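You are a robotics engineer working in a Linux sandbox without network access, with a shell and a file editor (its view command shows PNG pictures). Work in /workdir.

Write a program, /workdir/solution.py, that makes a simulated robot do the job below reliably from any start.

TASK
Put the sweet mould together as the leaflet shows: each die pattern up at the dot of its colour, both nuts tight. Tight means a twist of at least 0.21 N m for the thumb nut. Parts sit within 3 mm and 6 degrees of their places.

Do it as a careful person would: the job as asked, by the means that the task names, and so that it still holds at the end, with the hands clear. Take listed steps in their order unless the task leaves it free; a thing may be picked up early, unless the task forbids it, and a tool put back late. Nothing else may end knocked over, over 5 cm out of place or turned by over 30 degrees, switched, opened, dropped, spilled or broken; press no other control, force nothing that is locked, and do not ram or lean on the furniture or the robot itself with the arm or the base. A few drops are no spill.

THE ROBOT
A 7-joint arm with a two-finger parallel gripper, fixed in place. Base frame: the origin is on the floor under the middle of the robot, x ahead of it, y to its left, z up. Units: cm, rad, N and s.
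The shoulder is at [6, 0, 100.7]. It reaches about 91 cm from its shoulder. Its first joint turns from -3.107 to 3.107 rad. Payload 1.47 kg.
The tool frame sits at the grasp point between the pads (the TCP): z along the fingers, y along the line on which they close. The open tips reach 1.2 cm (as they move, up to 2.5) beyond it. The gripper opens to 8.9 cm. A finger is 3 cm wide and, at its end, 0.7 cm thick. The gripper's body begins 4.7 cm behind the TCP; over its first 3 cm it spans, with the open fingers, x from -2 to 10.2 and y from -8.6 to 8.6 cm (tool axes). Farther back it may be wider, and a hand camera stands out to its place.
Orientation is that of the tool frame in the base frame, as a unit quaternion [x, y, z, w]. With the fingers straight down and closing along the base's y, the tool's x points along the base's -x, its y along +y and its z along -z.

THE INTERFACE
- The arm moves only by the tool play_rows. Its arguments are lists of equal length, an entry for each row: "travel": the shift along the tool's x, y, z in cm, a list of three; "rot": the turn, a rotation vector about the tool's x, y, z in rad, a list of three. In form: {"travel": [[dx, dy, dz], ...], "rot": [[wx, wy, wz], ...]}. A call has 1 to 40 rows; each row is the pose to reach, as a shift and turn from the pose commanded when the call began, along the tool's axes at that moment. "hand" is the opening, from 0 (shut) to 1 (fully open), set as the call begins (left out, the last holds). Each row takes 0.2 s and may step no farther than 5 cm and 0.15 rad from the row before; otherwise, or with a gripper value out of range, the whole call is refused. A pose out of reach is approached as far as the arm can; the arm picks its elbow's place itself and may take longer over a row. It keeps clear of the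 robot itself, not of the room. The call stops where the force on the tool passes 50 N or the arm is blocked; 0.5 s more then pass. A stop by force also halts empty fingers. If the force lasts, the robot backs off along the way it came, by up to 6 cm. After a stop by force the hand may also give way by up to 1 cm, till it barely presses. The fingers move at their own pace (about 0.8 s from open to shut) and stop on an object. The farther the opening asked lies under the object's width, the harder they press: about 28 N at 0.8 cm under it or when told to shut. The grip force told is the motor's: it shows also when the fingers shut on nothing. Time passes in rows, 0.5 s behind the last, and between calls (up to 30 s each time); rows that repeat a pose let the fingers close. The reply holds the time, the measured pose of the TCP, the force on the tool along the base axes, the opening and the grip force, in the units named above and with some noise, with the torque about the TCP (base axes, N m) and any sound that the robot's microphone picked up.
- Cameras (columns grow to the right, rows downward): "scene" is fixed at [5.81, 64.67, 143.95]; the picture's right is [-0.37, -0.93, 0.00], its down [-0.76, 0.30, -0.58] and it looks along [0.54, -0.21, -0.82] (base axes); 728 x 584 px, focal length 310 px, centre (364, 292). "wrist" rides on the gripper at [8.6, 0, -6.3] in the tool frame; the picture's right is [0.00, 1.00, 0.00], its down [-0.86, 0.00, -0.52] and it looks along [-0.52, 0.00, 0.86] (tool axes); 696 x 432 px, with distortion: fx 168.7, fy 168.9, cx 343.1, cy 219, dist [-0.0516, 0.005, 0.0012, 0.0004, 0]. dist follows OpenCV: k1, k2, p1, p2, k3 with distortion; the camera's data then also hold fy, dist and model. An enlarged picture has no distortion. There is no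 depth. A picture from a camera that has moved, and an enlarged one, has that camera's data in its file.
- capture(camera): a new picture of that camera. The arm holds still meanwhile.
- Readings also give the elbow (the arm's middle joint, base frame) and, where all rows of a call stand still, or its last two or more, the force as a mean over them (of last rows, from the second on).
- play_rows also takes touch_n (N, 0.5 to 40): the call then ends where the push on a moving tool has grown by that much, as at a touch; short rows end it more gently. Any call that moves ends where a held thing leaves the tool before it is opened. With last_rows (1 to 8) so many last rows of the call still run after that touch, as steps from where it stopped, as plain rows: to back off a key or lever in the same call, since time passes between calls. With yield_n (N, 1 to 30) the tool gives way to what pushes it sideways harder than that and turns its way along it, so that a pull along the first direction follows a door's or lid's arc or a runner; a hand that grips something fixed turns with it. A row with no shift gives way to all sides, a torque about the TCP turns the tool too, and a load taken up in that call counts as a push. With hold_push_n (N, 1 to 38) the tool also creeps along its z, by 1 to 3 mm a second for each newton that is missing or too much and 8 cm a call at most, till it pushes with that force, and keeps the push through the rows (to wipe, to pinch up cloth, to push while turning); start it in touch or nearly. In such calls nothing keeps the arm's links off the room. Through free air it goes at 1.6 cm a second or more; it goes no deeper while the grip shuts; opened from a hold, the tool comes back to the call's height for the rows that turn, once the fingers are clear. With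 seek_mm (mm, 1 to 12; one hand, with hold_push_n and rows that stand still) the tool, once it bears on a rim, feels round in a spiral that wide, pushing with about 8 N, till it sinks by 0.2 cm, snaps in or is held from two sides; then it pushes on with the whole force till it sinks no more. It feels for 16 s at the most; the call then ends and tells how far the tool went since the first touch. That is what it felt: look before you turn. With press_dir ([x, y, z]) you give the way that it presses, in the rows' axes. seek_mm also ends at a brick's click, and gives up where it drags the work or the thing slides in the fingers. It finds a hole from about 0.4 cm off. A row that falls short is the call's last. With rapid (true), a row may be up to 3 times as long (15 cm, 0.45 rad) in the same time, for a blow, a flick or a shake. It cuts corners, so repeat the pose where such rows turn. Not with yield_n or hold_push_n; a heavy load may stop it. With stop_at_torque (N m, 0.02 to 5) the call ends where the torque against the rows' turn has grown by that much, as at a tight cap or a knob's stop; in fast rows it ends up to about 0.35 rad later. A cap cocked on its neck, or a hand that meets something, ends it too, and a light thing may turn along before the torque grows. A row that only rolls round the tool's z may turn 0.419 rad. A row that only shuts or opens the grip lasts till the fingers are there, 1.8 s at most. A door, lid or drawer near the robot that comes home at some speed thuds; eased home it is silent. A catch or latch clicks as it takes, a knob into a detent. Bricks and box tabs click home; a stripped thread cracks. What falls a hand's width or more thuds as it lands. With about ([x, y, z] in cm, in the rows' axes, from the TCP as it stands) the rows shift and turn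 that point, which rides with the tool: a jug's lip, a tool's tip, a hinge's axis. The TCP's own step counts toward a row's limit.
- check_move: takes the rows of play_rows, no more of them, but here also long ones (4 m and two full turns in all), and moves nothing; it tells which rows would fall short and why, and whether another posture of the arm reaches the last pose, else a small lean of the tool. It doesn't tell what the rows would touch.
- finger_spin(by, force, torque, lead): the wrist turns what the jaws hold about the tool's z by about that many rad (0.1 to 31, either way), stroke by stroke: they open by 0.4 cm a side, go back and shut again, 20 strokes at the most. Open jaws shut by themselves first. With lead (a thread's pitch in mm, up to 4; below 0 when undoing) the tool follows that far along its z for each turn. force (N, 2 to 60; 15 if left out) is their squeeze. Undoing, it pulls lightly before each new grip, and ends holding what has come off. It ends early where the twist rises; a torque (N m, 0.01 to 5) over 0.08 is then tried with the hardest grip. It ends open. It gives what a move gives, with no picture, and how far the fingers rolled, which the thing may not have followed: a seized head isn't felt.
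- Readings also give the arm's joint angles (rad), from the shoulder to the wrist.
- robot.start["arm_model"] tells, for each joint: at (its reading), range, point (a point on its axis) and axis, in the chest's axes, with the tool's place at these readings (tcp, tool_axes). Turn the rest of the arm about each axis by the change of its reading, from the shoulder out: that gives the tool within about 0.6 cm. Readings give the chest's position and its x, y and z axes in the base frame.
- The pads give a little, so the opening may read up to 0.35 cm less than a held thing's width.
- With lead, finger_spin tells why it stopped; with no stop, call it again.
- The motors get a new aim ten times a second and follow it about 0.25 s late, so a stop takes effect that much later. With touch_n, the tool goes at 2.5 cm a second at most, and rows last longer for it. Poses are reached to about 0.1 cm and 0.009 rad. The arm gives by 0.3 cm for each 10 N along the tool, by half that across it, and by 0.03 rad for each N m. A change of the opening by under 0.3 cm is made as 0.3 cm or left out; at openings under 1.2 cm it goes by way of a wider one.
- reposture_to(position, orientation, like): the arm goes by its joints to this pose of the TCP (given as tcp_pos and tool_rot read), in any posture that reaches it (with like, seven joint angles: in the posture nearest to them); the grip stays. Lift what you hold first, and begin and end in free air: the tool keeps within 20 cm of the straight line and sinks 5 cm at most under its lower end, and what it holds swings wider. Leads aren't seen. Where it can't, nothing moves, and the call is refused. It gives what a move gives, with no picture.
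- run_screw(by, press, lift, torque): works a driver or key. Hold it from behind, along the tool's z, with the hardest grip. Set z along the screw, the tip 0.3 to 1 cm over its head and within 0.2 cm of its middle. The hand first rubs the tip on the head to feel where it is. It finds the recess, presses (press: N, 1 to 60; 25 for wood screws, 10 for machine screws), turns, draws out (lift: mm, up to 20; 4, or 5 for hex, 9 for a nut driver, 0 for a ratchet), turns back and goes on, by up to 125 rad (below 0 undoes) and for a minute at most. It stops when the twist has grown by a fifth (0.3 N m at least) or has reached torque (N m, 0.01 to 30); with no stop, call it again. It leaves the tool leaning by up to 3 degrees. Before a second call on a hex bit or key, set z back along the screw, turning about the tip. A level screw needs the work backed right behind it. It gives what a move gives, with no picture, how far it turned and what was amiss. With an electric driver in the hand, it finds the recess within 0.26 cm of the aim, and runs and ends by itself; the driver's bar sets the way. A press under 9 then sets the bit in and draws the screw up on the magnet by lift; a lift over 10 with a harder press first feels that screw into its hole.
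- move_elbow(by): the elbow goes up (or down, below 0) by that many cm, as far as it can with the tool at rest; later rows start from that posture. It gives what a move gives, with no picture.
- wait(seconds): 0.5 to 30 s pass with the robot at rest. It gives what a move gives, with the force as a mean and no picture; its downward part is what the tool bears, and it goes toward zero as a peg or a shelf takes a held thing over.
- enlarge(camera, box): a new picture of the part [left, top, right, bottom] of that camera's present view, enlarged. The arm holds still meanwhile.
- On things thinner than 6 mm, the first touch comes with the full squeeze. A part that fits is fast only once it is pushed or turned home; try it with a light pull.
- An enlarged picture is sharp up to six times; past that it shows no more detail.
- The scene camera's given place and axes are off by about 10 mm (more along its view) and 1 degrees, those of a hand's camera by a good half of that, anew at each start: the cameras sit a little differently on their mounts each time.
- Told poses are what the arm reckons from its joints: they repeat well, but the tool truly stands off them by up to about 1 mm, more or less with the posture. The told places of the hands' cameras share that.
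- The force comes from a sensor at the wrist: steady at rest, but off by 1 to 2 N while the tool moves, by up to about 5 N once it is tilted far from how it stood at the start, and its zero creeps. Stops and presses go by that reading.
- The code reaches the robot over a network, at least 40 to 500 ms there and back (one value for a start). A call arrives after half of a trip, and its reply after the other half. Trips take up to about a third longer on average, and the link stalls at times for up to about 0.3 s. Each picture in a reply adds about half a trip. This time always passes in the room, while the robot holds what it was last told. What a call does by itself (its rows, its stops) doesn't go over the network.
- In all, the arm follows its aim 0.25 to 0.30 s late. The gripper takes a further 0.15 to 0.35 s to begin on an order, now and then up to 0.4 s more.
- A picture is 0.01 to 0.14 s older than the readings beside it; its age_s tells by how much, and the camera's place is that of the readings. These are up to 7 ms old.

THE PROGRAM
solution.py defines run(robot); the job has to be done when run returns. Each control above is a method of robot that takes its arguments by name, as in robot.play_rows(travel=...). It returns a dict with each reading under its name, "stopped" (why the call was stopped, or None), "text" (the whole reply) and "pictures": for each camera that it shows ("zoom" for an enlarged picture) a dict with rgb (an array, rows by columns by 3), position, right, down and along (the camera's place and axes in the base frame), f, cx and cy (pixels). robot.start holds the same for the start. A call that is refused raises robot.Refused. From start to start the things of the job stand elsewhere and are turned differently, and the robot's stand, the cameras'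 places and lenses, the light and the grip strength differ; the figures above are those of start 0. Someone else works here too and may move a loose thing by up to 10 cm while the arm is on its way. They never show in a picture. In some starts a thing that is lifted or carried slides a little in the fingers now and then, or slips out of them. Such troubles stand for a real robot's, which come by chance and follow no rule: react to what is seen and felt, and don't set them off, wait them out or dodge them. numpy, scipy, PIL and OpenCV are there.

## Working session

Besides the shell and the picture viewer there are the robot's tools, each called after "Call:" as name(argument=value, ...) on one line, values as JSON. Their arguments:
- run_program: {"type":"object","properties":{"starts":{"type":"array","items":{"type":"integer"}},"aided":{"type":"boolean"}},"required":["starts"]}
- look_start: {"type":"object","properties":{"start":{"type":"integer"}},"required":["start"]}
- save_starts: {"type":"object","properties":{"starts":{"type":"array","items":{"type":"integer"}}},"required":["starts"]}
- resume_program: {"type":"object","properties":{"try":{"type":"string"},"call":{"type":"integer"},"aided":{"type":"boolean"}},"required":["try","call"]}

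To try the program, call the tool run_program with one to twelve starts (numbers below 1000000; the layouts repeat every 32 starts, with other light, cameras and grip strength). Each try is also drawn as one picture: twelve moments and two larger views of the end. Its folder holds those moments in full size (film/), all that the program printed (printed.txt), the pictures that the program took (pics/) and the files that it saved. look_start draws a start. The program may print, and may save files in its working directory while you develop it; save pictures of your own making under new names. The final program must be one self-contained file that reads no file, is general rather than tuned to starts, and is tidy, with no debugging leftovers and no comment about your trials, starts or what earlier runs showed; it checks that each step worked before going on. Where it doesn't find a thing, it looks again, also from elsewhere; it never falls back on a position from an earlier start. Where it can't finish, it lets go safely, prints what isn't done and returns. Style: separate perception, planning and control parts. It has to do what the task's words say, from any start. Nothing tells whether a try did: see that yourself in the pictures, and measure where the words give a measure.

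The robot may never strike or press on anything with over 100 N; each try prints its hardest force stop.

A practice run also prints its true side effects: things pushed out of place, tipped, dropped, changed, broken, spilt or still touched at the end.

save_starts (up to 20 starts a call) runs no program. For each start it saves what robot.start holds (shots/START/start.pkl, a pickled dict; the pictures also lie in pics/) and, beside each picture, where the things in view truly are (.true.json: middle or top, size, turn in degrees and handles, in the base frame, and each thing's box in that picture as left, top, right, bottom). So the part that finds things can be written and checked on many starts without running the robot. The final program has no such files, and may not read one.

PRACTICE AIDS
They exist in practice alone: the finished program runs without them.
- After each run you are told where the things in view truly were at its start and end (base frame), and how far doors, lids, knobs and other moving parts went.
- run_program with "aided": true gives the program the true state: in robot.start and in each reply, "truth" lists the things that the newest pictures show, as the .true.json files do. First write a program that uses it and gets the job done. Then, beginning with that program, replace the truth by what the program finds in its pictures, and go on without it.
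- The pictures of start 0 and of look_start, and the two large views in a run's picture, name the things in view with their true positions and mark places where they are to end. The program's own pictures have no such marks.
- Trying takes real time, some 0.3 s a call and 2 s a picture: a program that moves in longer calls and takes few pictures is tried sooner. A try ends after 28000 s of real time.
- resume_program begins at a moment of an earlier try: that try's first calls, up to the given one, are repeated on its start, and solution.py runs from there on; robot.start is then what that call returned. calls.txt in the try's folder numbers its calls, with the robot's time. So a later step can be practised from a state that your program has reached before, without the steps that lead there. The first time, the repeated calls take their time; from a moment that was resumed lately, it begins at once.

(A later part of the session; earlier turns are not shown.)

```bash
cd /workdir; echo == 26; head -24 runs/045_start26/log.txt | grep -vE "^route|  route" | cut -c1-250; echo == 28; grep -B12 -A6 SHORT runs/045_start28/log.txt | grep -vE "^route" | cut -c1-330; echo == 27; awk '/^screw_down/{f++} f==1' runs/045_start27/log.txt | grep -E "roll|tighten|stroke" | cut -c1-170 | tail -9
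```

```text
== 26
find_base t 0.0
UNWIND [ 48.41  11.87 112.06] [1.7, -0.386, -1.152, 1.709, -0.351, 1.595, -2.571] -> [0.325, -0.113, -0.045, 1.728, -0.009, 1.527, 0.009] None
  find_base cpu 1.9 (array([39.598, 54.859, 75.369]), 0.8107840350518121)
measure_base t 8.2
  see d001_measure_base_base.jpg OK 0.66 [39.004 55.343 76.769] lean 0.000 
  see d002_calibrate_base.jpg NO 0.22 [38.744 55.197 74.126] lean 0.000 
  see d003_calibrate_base.jpg NO 0.29 [38.744 55.197 74.126] lean 0.000 
  see d004_calibrate_base.jpg NO 0.41 [38.744 55.197 74.126] lean 0.000 
  see d005_calibrate_base.jpg NO 0.50 [38.744 55.197 74.126] lean 0.000 
  see d006_calibrate_base.jpg NO 0.45 [38.744 55.197 74.126] lean 0.000 
== 28
  line_up cpu 0.6 (array([ 0.066, -0.051,  5.844]), array([-0.019, -0.041,  1.87 ]))
  play ['play', 'feel_down'] t 819.4 [31.24  55.279 84.298] F [0.1, -0.2, 0.2] Tz 0.0 w 2.4 g 28.1 q7 -1.496 stopped in row 18: the force on the tool changed by as much as was ask []
  play ['play', 'set_opening'] t 820.7 [31.24  55.279 84.298] F [-0.1, -0.3, -0.2] Tz 0.0 w 3.84 g 0.0 q7 -1.496  []
  see d051_measure_pusher.jpg OK 0.77 [31.193 55.282 81.152] lean 0.000 truth-err [-0.01 -0.02  0.05] tilt 0
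install t 822.4 pusher[35.098 51.366 81.154]
  route cpu 0.1 None
transfer t 828.4 pusher[66.176 35.785 76.754]
  transfer cpu 0.2 w 2.4 open 3.8 twists 1.29 1.30 reach 2.4
pick t 828.4 pusher[66.176 35.785 76.754]
  route cpu 0.1 None
  SHORT [63.081 35.415 85.283] [66.176 35.785 85.152] [3.06, -1.344, -1.656, 1.103, -1.299, 1.566, -0.754] ['chest position: [-0.01, 0.01, 100.71]', 'chest axes: [[1.0, -0.0002, 0.0], [0.0002, 1.0, 0.0], [0.0, 0.0, 1.0]]']
pick MISHAP the arm didn't get where it was sent
install MISHAP the arm didn't get where it was sent
let_go t 835.0
install t 835.0 pusher[35.098 51.366 81.154]
UNWIND [63.011 35.345 86.423] [3.061, -1.386, -1.553, 1.096, -1.389, 1.639, -0.744] -> [1.075, -0.112, -0.021, 1.724, 0.0, 1.529, -0.003] None
== 27
  play ['play', 'roll'] t 527.5 [23.846 69.504 83.157] F [-2.7, -2.1, 0.5] Tz 0.03 w 3.0 g 28.2 q7 1.031  []
  play ['play', 'roll'] t 541.5 [23.836 69.484 83.067] F [-2.4, -1.9, 0.3] Tz 0.04 w 3.0 g 27.9 q7 1.033  []
  play ['play', 'roll'] t 556.9 [23.856 69.504 82.987] F [-2.3, -5.9, 1.0] Tz -0.01 w 3.0 g 27.4 q7 1.035  []
  play ['play', 'roll'] t 572.9 [23.846 69.484 82.967] F [-2.7, -2.0, 0.2] Tz 0.04 w 2.96 g 28.3 q7 1.044  []
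  play ['play', 'roll'] t 587.4 [23.826 69.494 82.937] F [-3.3, -3.0, 0.9] Tz 0.03 w 2.96 g 28.4 q7 1.047  []
  play ['play', 'roll'] t 605.3 [23.856 69.494 82.847] F [-0.7, -0.6, 0.4] Tz -0.02 w 2.92 g 28.3 q7 1.063  []
  play ['play', 'roll'] t 621.6 [23.936 69.364 82.857] F [-0.7, -0.6, -0.1] Tz -0.07 w 2.96 g 28.1 q7 0.375 stopped in row 15: the torque grew by the amount asked; the co
tighten t 622.8 thumb nut[24.161 69.561 80.689]
  tighten cpu 0.1 0.32999999999999996
```

```bash
cd /workdir; ls; wc -l src/*.py; cat build.sh
```

```text
__pycache__
build.sh
pics
runs
shots
solution.py
src
src_v1
start0
tmp
   297 src/a_geometry.py
   512 src/b_perception.py
   350 src/c_planning.py
   152 src/d_control.py
   483 src/e_job.py
   147 src/z_dev.py
    19 src/z_drop.py
    39 src/z_plate.py
    18 src/z_resume.py
  2017 total
#!/bin/bash
cd /workdir
cat src/a_geometry.py src/b_perception.py src/c_planning.py src/d_control.py src/e_job.py > solution.py
for f in "$@"; do cat src/$f.py >> solution.py; done
python3 -m py_compile solution.py && wc -l solution.py
```

```bash
cd /workdir; cat src/a_geometry.py src/b_perception.py | head -520
```

```text
"""Puts the sugar sweet mould together: dies, plate, thumb nuts, pushers.

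Lengths are in cm and angles in rad. The file has five parts: geometry (poses
and the shapes of the kit and the hand), perception (fitting those shapes to
pictures), planning (grasps and paths), control (the arm) and the job itself.
"""
import itertools
from contextlib import suppress

import cv2
import numpy as np
from scipy.ndimage import maximum_filter1d
from scipy.spatial import ConvexHull
from scipy.spatial.transform import Rotation

# =============================================================================
# Geometry
# =============================================================================

UP = np.array([0.0, 0.0, 1.0])


def turn(rotvec):
    return Rotation.from_rotvec(rotvec).as_matrix()


def unit(v):
    return v / np.linalg.norm(v, axis=-1, keepdims=True)


def wrap(angle, period=2 * np.pi):
    return (angle + period / 2) % period - period / 2


def heading(v):
    return np.arctan2(v[1], v[0])


def leaning(lean, towards):
    """The rotation that leans the z axis towards a heading."""
    return turn(towards * UP) @ turn((0, lean, 0))


class Pose:
    """A frame: its origin p and its axes, the columns of R."""

    def __init__(self, p, R=np.eye(3)):
        self.p, self.R = np.array(p, float), np.array(R, float)

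    def __mul__(self, other):
        return Pose(self.apply(other.p), self.R @ other.R)

    def apply(self, points):
        return np.asarray(points) @ self.R.T + self.p

    def undo(self, points):
        return (points - self.p) @ self.R

    def inverse(self):
        return Pose(-self.R.T @ self.p, self.R.T)

    def moved(self, shift, rotvec=(0, 0, 0)):
        """Shifted, and turned about its own origin, along the outer axes."""
        return Pose(self.p + shift, turn(rotvec) @ self.R)

    @property
    def yaw(self):
        return heading(self.R[:, 0])

    @property
    def lean(self):
        return np.arccos(np.clip(self.R[2, 2], -1, 1))


ORIGIN = Pose((0, 0, 0))


# An edge is an array of samples, each a point followed by the tangent there.

def circle(x, z, radius, y=0.0):
    angles = np.linspace(0, 2 * np.pi, int(14 + 14 * radius), endpoint=False)
    cos, sin, zero = np.cos(angles), np.sin(angles), 0 * angles
    return np.column_stack([x + radius * cos, y + radius * sin, z + zero, -sin, cos, zero])


def segment(start, end, spacing=0.5):
    start, end = np.array(start, float), np.array(end, float)
    count = max(3, int(np.linalg.norm(end - start) / spacing))
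    points = start + np.outer((np.arange(count) + 0.5) / count, end - start)
    return np.hstack([points, np.tile(unit(end - start), (count, 1))])


def rectangle(half_x, half_y, z):
    corners = [(-half_x, -half_y, z), (half_x, -half_y, z), (half_x, half_y, z), (-half_x, half_y, z)]
    return np.vstack([segment(a, b) for a, b in zip(corners, corners[1:] + corners[:1])])


def flanks(x, radius, low, high, eye):
    """The two outline edges of an upright cylinder, as seen from eye."""
    offset = eye[:2] - (x, 0)
    half = np.arccos(min(1.0, radius / max(np.linalg.norm(offset), 1e-6)))
    feet = [(x + radius * np.cos(a), radius * np.sin(a)) for a in heading(offset) + np.array([half, -half])]
    return np.vstack([segment((*foot, low), (*foot, high), 0.3) for foot in feet])


class Turned:
    """A round part, standing on its origin; profile and rims are (radius, z) pairs."""

    def __init__(self, profile, rims, bore=0.0):
        self.radii, self.heights = np.array(profile, float).T
        self.heights = self.heights + 1e-6 * np.arange(len(profile))
        self.rims, self.bore = rims, bore
        self.radius, self.height = self.radii.max(), profile[-1][1]
        self.boxes = np.array([((-x, -y, 0), (x, y, self.height))
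                               for x, y in self.radius * np.array([(1, 0.45), (0.78, 0.78), (0.45, 1)])])
        levels = np.linspace(0, self.height, int(self.height / 0.4) + 2)
        self.skin = np.vstack([circle(0, z, self.radius_at(z))[:, :3] for z in levels]
                              + [circle(0, self.height, self.radii[-1] / 2)[:, :3]])

    def radius_at(self, z):
        return np.interp(z, self.heights, self.radii, left=0, right=0)

    def spans(self, points):
        """Which points lie within the outer shape; contains leaves the holes out."""
        return np.hypot(points[..., 0], points[..., 1]) < self.radius_at(points[..., 2]) - 0.01

    def contains(self, points):
        return self.spans(points) & (np.hypot(points[..., 0], points[..., 1]) >= self.bore)

    def edges(self, eye):
        walls = [flanks(0, self.radii[k], self.heights[k], self.heights[k + 1], eye)
                 for k in range(len(self.radii) - 1) if self.radii[k] == self.radii[k + 1]]
        return np.vstack([circle(0, z, radius) for radius, z in self.rims] + walls)


class Block:
    """A board lying on its origin, with holes (x, radius, chamfer, depth), studs and dots."""

    def __init__(self, half_x, half_y, height, holes, studs=(), dots=()):
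        self.half_x, self.half_y, self.height = half_x, half_y, height
        self.holes, self.studs = holes, studs
        self.radius = np.hypot(half_x, half_y)
        self.boxes = np.array([((-half_x, -half_y, 0), (half_x, half_y, height))])
        self.top_edges = np.vstack(
            [rectangle(half_x, half_y, height)]
            + [circle(x, height, radius + chamfer) for x, radius, chamfer, _ in holes]
            + [circle(x, height - chamfer, radius) for x, radius, chamfer, _ in holes]
            + [circle(x, height, DOT_RADIUS, DOT_Y) for x in dots]
            + [circle(x, height + STUD_HEIGHT, STUD_RADIUS - 0.1) for x in studs])
        face = np.array([(x, y, height) for x in np.linspace(-half_x, half_x, 36)
                         for y in np.linspace(-half_y, half_y, 9)])
        self.skin = np.vstack(
            [face[self.contains(face * (0.99, 0.99, 0.8))]]
            + [rectangle(half_x, half_y, z)[:, :3] for z in (0, height / 2, height)]
            + [circle(x, height + z, STUD_RADIUS)[::3, :3] for x in studs for z in np.linspace(0, STUD_HEIGHT, 8)])

    def spans(self, points):
        return ((points > self.boxes[0, 0]) & (points < self.boxes[0, 1])).all(-1)

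    def contains(self, points):
        x, y, z = np.moveaxis(points, -1, 0)
        inside = self.spans(points)
        for middle, radius, chamfer, depth in self.holes:
            mouth = np.maximum(z - self.height + chamfer, 0)
            inside &= (np.hypot(x - middle, y) > radius + mouth + 0.01) | (z < self.height - depth)
        for middle in self.studs:
            inside |= (np.hypot(x - middle, y) < STUD_RADIUS - 0.01) & (z > 0) & (z < self.height + STUD_HEIGHT)
        return inside

    def edges(self, eye):
        top = self.height + STUD_HEIGHT
        return np.vstack([self.top_edges] + [flanks(x, STUD_RADIUS, top - 2.5, top - 0.1, eye) for x in self.studs])


class TumbledBlock(Block):
    """A board that may show any of its sides, and so any of its edges."""

    def edges(self, eye):
        corners = itertools.product((-self.half_x, self.half_x), (-self.half_y, self.half_y))
        return np.vstack([self.top_edges, rectangle(self.half_x, self.half_y, 0)]
                         + [circle(x, 0, radius + chamfer) for x, radius, chamfer, _ in self.holes]
                         + [segment((x, y, 0), (x, y, self.height)) for x, y in corners])


class Sheet:
    """A card that stands on its lower edge, the x axis, and leans back towards +y."""

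    def __init__(self, half_x, length, lean):
        self.half_x, self.length = half_x, length
        self.slope = np.array([0, np.sin(lean), np.cos(lean)])
        self.radius, self.height = np.hypot(half_x, length), length * np.cos(lean)
        self.skin = np.array([(x, 0, 0) + s * self.slope for x in np.linspace(-half_x, half_x, 36)
                              for s in np.linspace(0, length, 26)])

    def contains(self, points):
        x, y, z = np.moveaxis(points, -1, 0)
        behind = y - z * self.slope[1] / self.slope[2]
        return (abs(x) < self.half_x) & (z > 0) & (z < self.height) & (behind > 0.05) & (y < 20)

    spans = contains

    def edges(self, eye):
        left, right = np.array([-self.half_x, 0, 0]), np.array([self.half_x, 0, 0])
        sides = [segment(end, end + 16 * self.slope, 1.0) for end in (left, right)]
        return np.vstack([segment(left, right, 1.0)] + sides)


POCKETS, POCKET_DEPTH = (-5.5, 0.0, 5.5), 1.2
STUDS, STUD_RADIUS, STUD_HEIGHT = (-10.5, 10.5), 0.4, 4.6
DOT_Y, DOT_RADIUS = -3.69, 0.65
HOLE_RADIUS = 1.86

BASE = Block(12.5, 4.6, 2.8, [(x, 1.82, 0.15, POCKET_DEPTH) for x in POCKETS], STUDS, POCKETS)
PLATE = Block(12.5, 2.7, 3.0, [(x, HOLE_RADIUS, 0.2, 3.1) for x in POCKETS] + [(x, 0.45, 0.2, 3.1) for x in STUDS])
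TUMBLED_PLATE = TumbledBlock(PLATE.half_x, PLATE.half_y, PLATE.height, PLATE.holes)
DIE = Turned([(1.68, 0), (1.8, 0.12), (1.8, 2.68), (1.68, 2.8)], [(1.8, 0.12), (1.8, 2.68), (1.68, 2.8)])
NUT = Turned([(0.9, 0), (0.9, 0.6), (1.42, 0.6), (1.48, 0.7), (1.48, 1.7), (1.42, 1.8)],
             [(0.9, 0), (0.52, 0), (1.46, 0.6), (1.425, 1.8), (0.43, 1.8)], 0.44)
PUSHER = Turned([(1.65, 0), (1.8, 0.12), (1.8, 1.7), (0.7, 1.8), (0.7, 3.3), (1.2, 3.8), (1.2, 5.2), (0.9, 5.5)],
                [(1.67, 0), (1.8, 0.12), (1.8, 1.7), (1.2, 3.8), (1.2, 5.2), (0.9, 5.5)])
LEAFLET = Sheet(21.0, 29.7, 0.47)


class Thing:
    """A shape at a pose. Dies also have a colour; score tells how well a picture showed it."""

    def __init__(self, shape, pose, colour=None):
        self.shape, self.pose, self.colour, self.score = shape, pose, colour, 0.0

    def at(self, pose):
        return Thing(self.shape, pose, self.colour)

    def about(self, middle, rotation):
        """The same thing with its middle there, and turned so."""
        return self.at(Pose(middle - self.shape.height / 2 * rotation[:, 2], rotation))

    def lowered_to(self, z):
        return self.at(self.pose.moved((z - self.skin[:, 2].min()) * UP))

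    @property
    def kind(self):
        return self.shape, self.colour

    @property
    def middle(self):
        return self.pose.apply(self.shape.height / 2 * UP)

    @property
    def skin(self):
        return self.pose.apply(self.shape.skin)

    def contains(self, points):
        return self.shape.contains(self.pose.undo(points))


FULL_OPENING = 8.88
FINGER_HALF_WIDTH, FINGER_THICKNESS = 1.5, 0.72
PAD_MIDDLE = 0.9                # from the tip


def tip_reach(opening):
    """How far the finger tips stand beyond the TCP; they swing on links."""
    return np.sqrt(5.5 ** 2 - (opening / 2 - 0.9) ** 2) - 2.97


def finger_boxes(opening):
    """Both fingers, from tip to knuckle, as (low, high) corners in the tool frame."""
    inner, tip = opening / 2, tip_reach(opening)
    right = [((-FINGER_HALF_WIDTH, inner, tip - 1.7), (FINGER_HALF_WIDTH, inner + FINGER_THICKNESS, tip)),
             ((-FINGER_HALF_WIDTH, inner, tip - 5.0), (FINGER_HALF_WIDTH, inner + 1.3, tip - 1.7)),
             ((-1.8, inner, tip - 6.5), (1.8, inner + 2.6, tip - 4.6)),
             ((-1.8, inner, -8.0), (1.8, inner + 4.2, tip - 6.0))]
    return np.array(right + [((x0, -y1, z0), (x1, -y0, z1)) for (x0, y0, z0), (x1, y1, z1) in right])


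BODY_BOXES = np.array([((-2.5, -5.5, -8.0), (2.5, 5.5, -4.7)),      # palm
                       ((-4.5, -6.0, -16.0), (4.5, 6.0, -7.7)),     # housing
                       ((2.0, -2.2, -11.0), (10.5, 2.2, -4.7)),     # camera and its bracket
                       ((-8.0, -2.2, -12.0), (-2.0, 2.2, -7.7)),    # box at the back
                       ((-7.0, -7.0, -32.0), (7.0, 7.0, -16.0))])   # wrist


def box_corners(boxes):
    picks = np.array(list(itertools.product((0, 1), repeat=3)))
    return boxes[:, picks, np.arange(3)]


def hand_boxes(opening):
    return np.vstack([finger_boxes(opening), BODY_BOXES])


def last_exits(points, directions, boxes):
    """For lines through the points: how far along each leaves the last of the boxes; -inf if it meets none."""
    directions = np.where(abs(directions) < 1e-6, 1e-6, directions)[..., None, :]
    low, high = ((boxes[:, side] - points[:, None]) / directions for side in (0, 1))
    enters, leaves = np.minimum(low, high).max(2), np.maximum(low, high).min(2)
    return np.where(enters < leaves, leaves, -np.inf).max(1)

# =============================================================================
# Perception
# =============================================================================

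HUES = {"pink": 356.0, "yellow": 45.0, "green": 79.0}
OVERHEAD_SCALE = 10.0           # pixels per cm on the table
LEAST_RELIEF = 0.22
LEAST_SCORE = {BASE: 0.65, PLATE: 0.65, DIE: 0.7, NUT: 0.7, PUSHER: 0.55, LEAFLET: 0.5}


class View:
    """A picture without distortion. Its camera stands at told * mount; the fingers at tool are in front of it."""

    def __init__(self, rgb, told, mount, focal, centre, tool, opening, valid=None):
        self.image = cv2.GaussianBlur(rgb.astype(np.float32), (0, 0), 0.7)
        self.told, self.mount, self.focal, self.centre = told, mount, focal, np.array(centre, float)
        self.tool, self.opening = tool, opening
        self.valid = np.ones(rgb.shape[:2], bool) if valid is None else valid
        self._field = None

    @property
    def camera(self):
        return self.told * self.mount

    def project(self, points):
        local = self.camera.undo(points)
        return local[..., :2] / np.maximum(local[..., 2:], 0.3) * self.focal + self.centre

    def on_level(self, pixels, z):
        """The points at height z that these pixels show."""
        flat = (np.asarray(pixels, float) - self.centre) / self.focal
        rays = np.concatenate([flat, np.ones_like(flat[..., :1])], -1) @ self.camera.R.T
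        return self.camera.p + rays * (z - self.camera.p[2]) / np.minimum(rays[..., 2:], -0.05)

    def read(self, layer, pixels):
        """The values of a layer at these pixels, zero outside the picture."""
        u, v = np.moveaxis(np.rint(pixels).astype(int), -1, 0)
        height, width = self.valid.shape
        inside = (u >= 0) & (u < width) & (v >= 0) & (v < height)
        return layer[np.clip(v, 0, height - 1), np.clip(u, 0, width - 1)] * inside

    def shows(self, points):
        """Which points are in the picture and not behind the fingers."""
        local, eye = self.tool.undo(points), self.tool.undo(self.camera.p)
        free = last_exits(local, unit(eye - local), np.vstack([finger_boxes(self.opening), BODY_BOXES[:1]])) < 0.1
        return free & self.read(self.valid, self.project(points))

    def scale_at(self, point):
        return self.focal / max(self.camera.undo(point)[2], 1.0)

    def shrunk(self, factor):
        if factor > 0.9:
            return self
        image, valid = (cv2.resize(layer, None, fx=factor, fy=factor, interpolation=cv2.INTER_AREA)
                        for layer in (self.image, self.valid.astype(np.float32)))
        return View(image, self.told, self.mount, self.focal * factor, (self.centre + 0.5) * factor - 0.5,
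                    self.tool, self.opening, valid > 0.99)

    @property
    def field(self):
        """Edge direction as a complex number of twice its angle; near 1 in size on any clear edge."""
        if self._field is None:
            light = cv2.GaussianBlur(self.image.mean(2), (0, 0), 3)[..., None] + 30
            gradient = (cv2.Scharr(self.image, -1, 1, 0) + 1j * cv2.Scharr(self.image, -1, 0, 1)) / (32 * light)
            doubled = -(gradient ** 2).sum(2)
            self._field = (doubled / (abs(doubled) + 0.03 ** 2) * self.valid).astype(np.complex64)
        return self._field


def lens(focal, centre):
    return np.array([[focal, 0, centre[0]], [0, focal, centre[1]], [0, 0, 1]])


def overhead(views, table_z, middle, half_size):
    """Stitches views taken from one place into a view straight down from there."""
    camera = Pose(views[0].camera.p, np.diag([1, -1, -1]))
    pixels, focal = int(2 * half_size * OVERHEAD_SCALE), (camera.p[2] - table_z) * OVERHEAD_SCALE
    centre = pixels / 2 + (camera.p[:2] - middle[:2]) * (1, -1) * OVERHEAD_SCALE
    total, weights = np.zeros((pixels, pixels, 3), np.float32), np.zeros((pixels, pixels), np.float32)
    for view in views:
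        view = view.shrunk(1.5 * OVERHEAD_SCALE / view.scale_at(np.array([*middle[:2], table_z])))
        warp = lens(view.focal, view.centre) @ view.camera.R.T @ camera.R @ np.linalg.inv(lens(focal, centre))
        weight = cv2.distanceTransform(np.pad(view.valid, 1).astype(np.uint8), cv2.DIST_L2, 3)[1:-1, 1:-1] ** 2
        image, weight = (cv2.warpPerspective(layer, warp, weights.shape, flags=cv2.WARP_INVERSE_MAP | cv2.INTER_LINEAR)
                         for layer in (view.image, weight))
        steps = np.arange(pixels)
        weight *= warp[2, 0] * steps + warp[2, 1] * steps[:, None] + warp[2, 2] > 0
        total += image * weight[..., None]
        weights += weight
    valid = cv2.erode((weights > 1).astype(np.uint8), np.ones((7, 7))) > 0
    image = total / np.maximum(weights, 1e-3)[..., None]
    return View(image, camera, ORIGIN, focal, centre, views[0].tool, views[0].opening, valid)


def hidden(points, eye, things):
    """Which points have one of the things between them and the eye."""
    towards = unit(eye - points)
    rays = points[:, None] + np.geomspace(0.06, 30, 52)[:, None] * towards[:, None]
    blocked = np.zeros(len(points), bool)
    for thing in things:
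        near = np.linalg.norm(np.cross(thing.middle - points, towards), axis=1) < thing.shape.radius + 3
        blocked[near] |= thing.contains(rays[near]).any(1)
    return blocked


def facing_edges(thing, eye):
    """The points and tangents of the edges that the thing turns to the eye."""
    edges = thing.shape.edges(thing.pose.undo(eye))
    points, tangents = thing.pose.apply(edges[:, :3]), edges[:, 3:] @ thing.pose.R.T
    facing = ~hidden(points, eye, [thing])
    return points[facing], tangents[facing]


def visible_edges(thing, view, others=()):
    points, tangents = facing_edges(thing, view.camera.p)
    free = view.shows(points) & ~hidden(points, view.camera.p, others)
    return points[free], tangents[free]


def share_in_sight(thing, view, others):
    return len(visible_edges(thing, view, others)[0]) / len(facing_edges(thing, view.camera.p)[0])


def outline_score(view, points, tangents):
    """From about 0 to 1: how well the picture's edges run along these (over the last but one axis)."""
    pixels = view.project(points)
    along = view.project(points + 0.02 * tangents) - pixels
    along = along[..., 0] - 1j * along[..., 1]
    agreement = (view.read(view.field, pixels) * (along / (abs(along) + 1e-9)) ** 2).real
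    return agreement.sum(-1) / np.maximum(view.read(view.valid, pixels).sum(-1), 0.5 * points.shape[-2] + 1)


def is_there(thing, view, others=()):
    """Scores the thing on the picture, and tells whether that is good enough; less will do in the hand's shadow."""
    allowance = 0.22 * (np.linalg.norm(thing.middle - view.tool.p) < 12)
    view = view.shrunk(2 * OVERHEAD_SCALE / view.scale_at(thing.middle))
    thing.score = float(outline_score(view, *visible_edges(thing, view, others)))
    return thing.score > LEAST_SCORE[thing.shape] - allowance and share_in_sight(thing, view, others) > 0.3


def snap(thing, view, shifts, others=()):
    """Moves the thing by whichever of the shifts suits the picture best."""
    view = view.shrunk(OVERHEAD_SCALE / view.scale_at(thing.middle))
    points, tangents = visible_edges(thing, view, others)
    scores = outline_score(view, points + shifts[:, None], tangents)
    thing.pose = thing.pose.moved(shifts[scores.argmax()])


def shift_grid(axis_a, axis_b, reach, step=0.1):
    steps = np.arange(-reach, reach + step / 2, step)
    return np.array([a * np.asarray(axis_a) + b * np.asarray(axis_b) for a in steps for b in steps])


def nearest_edges(view, pixels, normals, reach):
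    """For each pixel, the offset along its normal to a clear edge close by, and a weight."""
    offsets = np.arange(-reach - 1, reach + 1.01, 0.5)
    lines = pixels[:, None] + offsets[:, None] * normals[:, None]
    sideways = normals[:, None, ::-1] * (1, -1)
    profiles = np.mean([cv2.remap(view.image, (lines + k * sideways).astype(np.float32), None, cv2.INTER_CUBIC,
                                  borderMode=cv2.BORDER_REPLICATE) for k in (-1.5, 0, 1.5)], axis=0)
    slope, offsets = np.linalg.norm(profiles[:, 2:] - profiles[:, :-2], axis=2), offsets[1:-1]
    peaks = (slope[:, 1:-1] >= slope[:, 2:]) & (slope[:, 1:-1] > slope[:, :-2])
    merit = peaks * np.sqrt(slope[:, 1:-1]) * np.exp(-(offsets[1:-1] / reach) ** 2)
    rows, best = np.arange(len(pixels)), merit.argmax(1) + 1
    before, peak, after = (slope[rows, best + k] for k in (-1, 0, 1))
    found = offsets[best] + np.clip(0.25 * (before - after) / np.minimum(before - 2 * peak + after, -1e-6), -0.5, 0.5)
    usable = peaks.any(1) & view.read(view.valid, pixels + found[:, None] * normals)
    return found, usable * np.clip((peak - 1.5) / 8, 0, 1)


def edge_equations(thing, view, others, reach):
    """Pixel errors of the thing's edges, their weights, and their rates of change with
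    the thing's pose (shift, turn) and the camera's (shift, turn, along its own axes)."""
    points, tangents = visible_edges(thing, view, others)
    if not len(points):
        return np.zeros(0), np.zeros(0), np.zeros((0, 12))
    pixels = view.project(points)
    along = view.project(points + 0.02 * tangents) - pixels
    normals = unit(along[:, ::-1] * (1, -1) + 1e-9)
    errors, weights = nearest_edges(view, pixels, normals, max(1.5, reach * view.scale_at(thing.middle)))
    local = view.camera.undo(points)
    rates = np.column_stack([normals, -(normals * local[:, :2]).sum(1) / local[:, 2]]) * view.focal / local[:, 2:]
    outer = rates @ view.camera.R.T
    return errors, weights, np.hstack([outer, np.cross(points - thing.middle, outer), -rates, -np.cross(local, rates)])


ON_TABLE = np.diag([1.0, 1.0, 0, 0, 0, 0.05])
UPRIGHT = np.diag([1.0, 1.0, 1.0, 0, 0, 0.05])
ANY_WAY = np.diag([0.5, 0.5, 0.5, 0.2, 0.2, 0.2])
SUNK_IN_HAND = np.diag([0.03, 0.1, 0.5, 0.003, 0.002, 0.003])
SWUNG_IN_HAND = np.diag([0.5, 0.1, 0.5, 0.003, 0.05, 0.003])
MOUNT_PLAY = np.diag([0.3, 0.3, 0.3, 0.01, 0.01, 0.01])


def fit(thing, views, play, others=(), reaches=(0.2, 0.1, 0.06, 0.04), mount_play=np.zeros((6, 6))):
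    """Refines the thing's pose, and with mount_play the camera's mount, on the pictures' edges.
    The columns of play are the shifts and turns that are to be expected."""
    basis = np.block([[play, np.zeros((6, 6))], [np.zeros((6, 6)), mount_play]])
    done = np.zeros(12)
    for reach in reaches:
        errors, weights, rates = map(np.concatenate, zip(*(edge_equations(thing, v, others, reach) for v in views)))
        rates, step = rates @ basis, np.zeros(12)
        tolerance = max(0.5, 0.3 * reach * max(view.scale_at(thing.middle) for view in views))
        for _ in range(6):
            weighted = rates.T * weights / (tolerance ** 2 + (errors - rates @ step) ** 2)
            step = np.linalg.solve(weighted @ rates + np.eye(12), weighted @ errors - done)
        done += step
        change = basis @ step
        middle = thing.middle + change[:3]
        thing.pose = thing.pose.moved(0, change[3:6])
        thing.pose = thing.pose.moved(middle - thing.middle)
        for view in views:
            view.mount = view.mount * Pose(change[6:9], turn(change[9:]))


def ring_map(top, radius, z, table_z):
    """Over the table's pixels in an overhead view: how clear a level circle at height z above each is."""
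    growth = (top.camera.p[2] - table_z) / (top.camera.p[2] - z)
    size = radius * growth * OVERHEAD_SCALE
    v, u = np.mgrid[-int(size) - 3:int(size) + 4, -int(size) - 3:int(size) + 4]
    band = np.exp(-((np.hypot(u, v) - size) / 1.0) ** 2)
    kernel = -band * np.exp(2j * np.arctan2(v, u)) / band.sum()
```

```bash
cd /workdir; sed -n 222,512p src/b_perception.py
```

```text
    band = np.exp(-((np.hypot(u, v) - size) / 1.0) ** 2)
    kernel = -band * np.exp(2j * np.arctan2(v, u)) / band.sum()
    response = sum(cv2.filter2D(part(top.field).copy(), -1, part(kernel)) for part in (np.real, np.imag))
    scaling = np.column_stack([np.eye(2) / growth, top.centre * (1 - 1 / growth)])
    return cv2.warpAffine(response, scaling, response.shape[::-1])


def peaks_of(response, top, table_z, least, most):
    rows, columns = np.nonzero((response >= cv2.dilate(response, np.ones((9, 9)))) & (response > least))
    order = np.argsort(-response[rows, columns])[:most]
    return top.on_level(np.column_stack([columns, rows])[order], table_z)


def find_block(shape, top, table_z, others=()):
    """The best match for the base or the plate, lying flat, in an overhead view."""
    rings = ring_map(top, 1.95, table_z + shape.height - 0.1, table_z)
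    rotations = turn(np.outer(np.arange(0, 2 * np.pi, 0.02), UP))
    points, tangents = (np.einsum("aij,nj->ani", rotations, part) for part in np.hsplit(shape.top_edges[::2], 2))
    matches = []
    for spot in peaks_of(rings, top, table_z, 0.15, 25):
        for hole in POCKETS:
            middles = spot - hole * rotations[:, :, 0]
            scores = outline_score(top, points + middles[:, None], tangents)
            matches.append((scores.max(), Thing(shape, Pose(middles[scores.argmax()], rotations[scores.argmax()]))))
    things = [thing for _, thing in sorted(matches, key=lambda match: -match[0])[:4]]
    for thing in things:
        fit(thing, [top], ON_TABLE + np.diag([0, 0, 0.3 * (shape is BASE), 0, 0, 0]), others, (0.4, 0.25, 0.15))
    things = [thing for thing in things if is_there(thing, top, others) and not overlaps(thing, others)]
    return max(things, key=lambda thing: thing.score, default=None)


def overlaps(thing, others):
    core = thing.middle + 0.7 * (thing.skin - thing.middle)
    return any(other.shape.spans(other.pose.undo(core)).mean() > 0.1 for other in others)


def colour_at(view, points):
    """Hue in degrees and saturation at these points, or None if they don't show."""
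    pixels = view.project(points)[view.shows(points)]
    if len(pixels) < 3:
        return None
    rgb = np.median([view.read(view.image[..., k], pixels) for k in range(3)], axis=1)
    return cv2.cvtColor(np.float32(rgb / 255)[None, None], cv2.COLOR_RGB2HSV)[0, 0, :2]


def hue_error(hue, colour):
    return abs(wrap(hue - HUES[colour], 360))


def die_colour(die, view):
    """The colour of a die's top, or None if what stands there has none of the dies' colours."""
    sample = colour_at(view, die.pose.apply(circle(0, DIE.height, 1.1)[:, :3]))
    if sample is None:
        return None
    colour = min(HUES, key=lambda name: hue_error(sample[0], name))
    plain_wood = colour == "yellow" and sample[1] < 0.55
    return None if plain_wood or sample[1] < 0.15 or hue_error(sample[0], colour) > 25 else colour


def dot_colours(base, views):
    """The colours of the dots, pocket by pocket."""
    samples = [[colour_at(view, base.pose.apply(circle(x, BASE.height, DOT_RADIUS / 2, DOT_Y)[:, :3]))
                for view in views] for x in POCKETS]
    return min(itertools.permutations(HUES), key=lambda order: sum(
        hue_error(sample[0], colour) for colour, dot in zip(order, samples) for sample in dot if sample is not None))


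CUES = {DIE: [(1.75, 2.75)], NUT: [(1.44, 1.8), (0.43, 1.8)], PUSHER: [(1.8, 1.7), (1.2, 5.2), (0.9, 5.5)]}


def find_round_parts(top, table_z, others):
    """The dies, nuts and pushers that stand on the table in an overhead view."""
    matches = []
    for shape, cues in CUES.items():
        response = np.mean([ring_map(top, radius, table_z + z, table_z) for radius, z in cues], axis=0)
        for spot in peaks_of(response, top, table_z, 0.2, 25):
            thing = Thing(shape, Pose(spot))
            if overlaps(thing, others) or share_in_sight(thing, top, others) < 0.6:
                continue
            fit(thing, [top], ON_TABLE, others, (0.2, 0.12))
            if shape is DIE:
                thing.colour = die_colour(thing, top)
            if is_there(thing, top, others) and (shape is not DIE or thing.colour):
                matches.append(thing)
    found = []
    for thing in sorted(matches, key=lambda match: -match.score):
        if not overlaps(thing, found):
            found.append(thing)
    return found


def find_leaflet(top, base, others):
    """The leaflet that stands behind the base, told from the wood by its paler colour."""
    paleness = cv2.GaussianBlur(top.image[..., 2] / (top.image[..., 0] + 1), (0, 0), 3)
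    outline = LEAFLET.edges(None)[::2, :3]
    inwards = np.where(outline[:, 2:] < 1e-6, LEAFLET.slope, -np.sign(outline[:, :1]) * (1, 0, 0))
    spots = base.pose.apply([(x, y, 0) for x in np.arange(-30, 30, 1.0) for y in np.arange(3, 36, 0.7)])
    best = 0.0, None
    for yaw in base.pose.yaw + np.arange(-0.6, 0.6, 0.04):
        rotation = turn(yaw * UP)
        inner, outer = (top.project(spots[:, None] + (outline + side * inwards) @ rotation.T) for side in (0.6, -0.8))
        contrast = np.clip(top.read(paleness, inner) - top.read(paleness, outer), -0.15, 0.15)
        scores = (contrast * top.read(top.valid, inner) * top.read(top.valid, outer)).mean(1)
        if scores.max() > best[0]:
            best = scores.max(), Thing(LEAFLET, Pose(spots[scores.argmax()], rotation))
    if best[0] < 0.05:
        return None
    fit(best[1], [top], ON_TABLE, others, (0.7, 0.4, 0.2))
    return best[1] if is_there(best[1], top, others) else None


def locate(thing, view, others, reach):
    """Finds a thing again within reach of where it stood."""
    snap(thing, view, shift_grid((1, 0, 0), (0, 1, 0), reach), others)
    fit(thing, [view], ON_TABLE, others, (0.3, 0.15, 0.08, 0.05))
    return is_there(thing, view, others)


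def locate_in_hand(part, view, others):
    """Finds a held part. It is taken to be where it was, or else to have sunk between the
    pads, unless the picture clearly speaks for a slide sideways or a swing."""
    x, _, z = view.tool.R.T
    guesses = []
    for doubt, shifts, play in ((0, np.zeros((1, 3)), SUNK_IN_HAND),
                                (0.04, np.outer(np.arange(-0.6, 1.3, 0.1), z), SUNK_IN_HAND),
                                (0.15, shift_grid(x, z, 1.4) + 0.5 * z, SWUNG_IN_HAND)):
        guess = part.at(part.pose)
        snap(guess, view, shifts, others)
        fit(guess, [view], np.kron(np.eye(2), view.tool.R) @ play, others, (0.2, 0.1, 0.06, 0.04))
        if is_there(guess, view, others):
            guesses.append((guess.score - doubt, guess.pose))
    if guesses:
        part.pose = max(guesses, key=lambda guess: guess[0])[1]
    return bool(guesses)


def changed_spots(top, before, table_z):
    """The points of the table round which an overhead view differs most from an earlier one from the same place."""
    spot = top.on_level(top.centre, table_z)
    shift = np.column_stack([np.eye(2), top.project(spot) - before.project(spot)])
    image, valid = (cv2.warpAffine(layer, shift, top.valid.shape) for layer in (before.image, np.float32(before.valid)))
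    ratio = np.log(cv2.GaussianBlur(top.image, (0, 0), 1.2) + 15) - np.log(cv2.GaussianBlur(image, (0, 0), 1.2) + 15)
    light = ratio.mean(2)
    difference = np.linalg.norm(ratio - light[..., None], axis=2) + abs(light - cv2.GaussianBlur(light, (0, 0), 6))
    grid = np.mgrid[:len(valid):5, :len(valid):5].T
    clear = top.shows(top.on_level(grid.reshape(-1, 2), table_z)).reshape(grid.shape[:2])
    clear = cv2.erode(cv2.resize(np.float32(clear), valid.shape) * valid, np.ones((25, 25))) > 0.99
    return peaks_of(cv2.GaussianBlur(np.clip(difference - 0.05, 0, 0.12) * clear, (0, 0), 12), top, table_z, 0.006, 20)


def without(view, things):
    """The view with the edges of known things blanked out."""
    valid = np.uint8(view.valid)
    for thing in things:
        points, tangents = visible_edges(thing, view, [other for other in things if other is not thing])
        strokes = np.int32(np.rint(view.project(points[:, None] + [[-0.25], [0.25]] * tangents[:, None])))
        cv2.polylines(valid, list(strokes), False, 0, max(1, round(0.16 * view.scale_at(thing.middle))))
    return View(view.image, view.told, view.mount, view.focal, view.centre, view.tool, view.opening, valid > 0)


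RESTS = {shape: (0, 1.745 if shape is PUSHER else np.pi / 2, np.pi) for shape in (DIE, NUT, PUSHER, TUMBLED_PLATE)}
TUMBLES = [leaning(lean, towards) for lean in np.linspace(0, np.pi, 15)
           for towards in np.linspace(0, 2 * np.pi, int(28 * np.sin(lean)) + 1, endpoint=False)]


def likeliest(part, views, options, scale, count):
    """Distinct poses of a part that suit the views best. Each option is a rotation and places for the middle."""
    middle, matches, guesses = options[0][1].mean(0), [], []
    views = [view.shrunk(scale / view.scale_at(middle)) for view in views]
    for rotation, places in options:
        if part.shape is not DIE or rotation[2, 2] > -0.01:     # a die's outline is the same either way up
            edges = [facing_edges(part.about(np.zeros(3), rotation), view.camera.p - middle) for view in views]
            scores = np.mean([outline_score(view, points[::2] + places[:, None], tangents[::2])
                              for view, (points, tangents) in zip(views, edges)], axis=0)
            matches.append((scores.max(), part.about(places[scores.argmax()], rotation)))
    for _, guess in sorted(matches, key=lambda match: -match[0]):
        if all(guess.pose.R[:, 2] @ other.pose.R[:, 2] < 0.94 for other in guesses):
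            guesses.append(guess)
    return guesses[:count]


def tumbled_guesses(part, views, spots):
    """Likely poses of a round part that is turned any way, with its middle at one of the spots."""
    return likeliest(part, views, [(rotation, spots) for rotation in TUMBLES], 5, 8)


def resting_guesses(part, views, spot, table_z):
    """Likely poses of a round part that rests on the table, about where the first view shows that spot."""
    grid, options = shift_grid((1, 0, 0), (0, 1, 0), 2.6, 0.13), []
    for lean in RESTS[part.shape]:
        height = part.about(spot, leaning(lean, 0)).lowered_to(table_z).middle[2]
        places = views[0].on_level(views[0].project(spot), height) + grid
        headings = np.arange(0, 2 * np.pi * np.sin(lean) + 0.01, 0.13)
        options += [(leaning(lean, towards), places) for towards in headings]
    return likeliest(part, views, options, 9, 6)


def rest_near(part):
    """The lean at which a part rests on a level top, if it is near one."""
    return next((lean for lean in RESTS[part.shape] if abs(part.pose.lean - lean) < 0.12), None)


def best_fit(guesses, views, others, table_z):
    """Of these guesses, each refined, the one that the views bear out best.
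    It may not be inside anything, and is more likely to lie at rest than propped up."""
    views = [view.shrunk(1.5 * OVERHEAD_SCALE / view.scale_at(guesses[0].middle)) for view in views]
    for guess in guesses:
        fit(guess, views, ANY_WAY, others, (0.4, 0.25, 0.15, 0.08))
        guess.score = np.mean([outline_score(view, *visible_edges(guess, view, others)) for view in views])
        guess.score *= np.mean([share_in_sight(guess, view, others) for view in views]) ** 0.25
        if len(views) > 1:
            guess.score -= max(0, table_z - 0.2 - guess.skin[:, 2].min()) + 0.1 * (rest_near(guess) is None)
            guess.score -= sum(thing.contains(guess.skin).mean() for thing in others)
    return max(guesses, key=lambda guess: guess.score)


def find_stray(part, view, spot, table_z):
    """The likeliest pose of a round part that an overhead view shows near a spot of the table."""
    pixels = view.project(spot + shift_grid((1, 0, 0), (0, 1, 0), 2.0, 0.2))
    spots = np.vstack([view.on_level(pixels, table_z + height) for height in (1.5, 5.5)])
    guesses = tumbled_guesses(part, [view], spots) + resting_guesses(part, [view], spot, table_z)
    return best_fit(guesses, [view], (), table_z)


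def find_tumbled_plate(views, base, others):
    """The plate, where it stands on its side or is propped up alongside the base; or None."""
    views, plate, guesses = [without(view, others) for view in views], Thing(TUMBLED_PLATE, ORIGIN), []
    for side in (-1, 1):
        line_across, options = np.outer(side * np.arange(4, 20, 0.15), (0, 1, 0)), []
        for yaw, roll in itertools.product(np.arange(-0.5, 0.5, 0.035), np.pi * np.arange(-5, 7) / 12):
            rotation = turn(yaw * UP) @ turn((roll, 0, 0))
            height = plate.about(ORIGIN.p, rotation).lowered_to(0).middle
            options.append((base.pose.R @ rotation, base.pose.apply(line_across + height)))
        guesses += likeliest(plate, views, options, 6, 4)
    for guess in guesses:
        snap(guess, views[0], np.outer(np.arange(-12, 12, 0.1), guess.pose.R[:, 0]), others)
    best = best_fit(guesses, views, others, base.pose.p[2])
    return Thing(PLATE, best.pose) if best.score > 0.4 else None


def relief(die, view):
    """From 0 to 1: how patterned the die's top looks, and how squarely the view faces it."""
    view = view.shrunk(2 * OVERHEAD_SCALE / view.scale_at(die.middle))
    face = die.pose.apply(np.vstack([circle(0, DIE.height, radius)[:, :3] for radius in np.arange(0.3, 1.4, 0.1)]))
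    facing = unit(view.camera.p - face[0]) @ die.pose.R[:, 2] * view.shows(face).mean()
    return abs(view.read(view.field, view.project(face))).mean(), facing


def pattern_up(die, views):
    """The die, turned over if need be, so that its top is the end with the pattern."""
    ends = die, die.about(die.middle, die.pose.R @ turn((0, np.pi, 0)))
    looks = np.array([[relief(end, view) for view in views] for end in ends])
    votes = ((looks[..., 0] - LEAST_RELIEF) * np.maximum(0, looks[..., 1] - 0.3)).sum(1)
    return ends[np.argmax(votes)]


def identify(guess, views, others, table_z):
    """How a round part lies that the first view has shown at guess; None if the other views don't bear that out."""
    blanked = [without(view, others) for view in views]
    pixels = views[0].project(guess.middle + shift_grid((1, 0, 0), (0, 1, 0), 0.6, 0.2))
    spots = np.vstack([views[0].on_level(pixels, table_z + height) for height in np.arange(0.7, 9.2, 0.3)])
    guesses = tumbled_guesses(guess, blanked, spots) + resting_guesses(guess, blanked, guess.middle, table_z)
    best = best_fit([guess.at(guess.pose)] + guesses, blanked, others, table_z)
    if best.score < 0.6 * LEAST_SCORE[best.shape]:
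        return None
    if best.shape is DIE:
        if best.colour not in [die_colour(best, view) for view in views]:
            return None
        best = pattern_up(best, views[1:])
    lean = best.pose.lean if rest_near(best) is None else rest_near(best)
    best = best.about(best.middle, leaning(lean, heading(best.pose.R[:, 2])))
    return best.lowered_to(table_z) if best.skin[:, 2].min() < table_z + 0.3 else best


def calibrate(base, views, others):
    """Finds how the camera truly sits on the hand, and the base, from views from several sides."""
    rows, middles = [], []
    for view in views:
        seen = base.at(base.pose)
        snap(seen, view, shift_grid((1, 0, 0), (0, 1, 0), 2.0), others)
        fit(seen, [view], UPRIGHT, others, (0.5, 0.3, 0.15))
        rows.append(np.hstack([np.eye(3), -view.camera.R]))
        middles.append(seen.middle)
    rows = np.vstack(rows + [np.hstack([np.zeros((3, 3)), 0.1 * np.eye(3)])])
    middle, shift = np.split(np.linalg.lstsq(rows, np.hstack(middles + [np.zeros(3)]), rcond=None)[0], 2)
    base.pose = base.pose.moved(middle - base.middle)
    for view in views:
        view.mount = view.mount * Pose(shift)
    fit(base, views, UPRIGHT, others, (0.4, 0.25, 0.15, 0.1, 0.06, 0.04), MOUNT_PLAY)
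    return all([is_there(base, view, others) for view in views])
```

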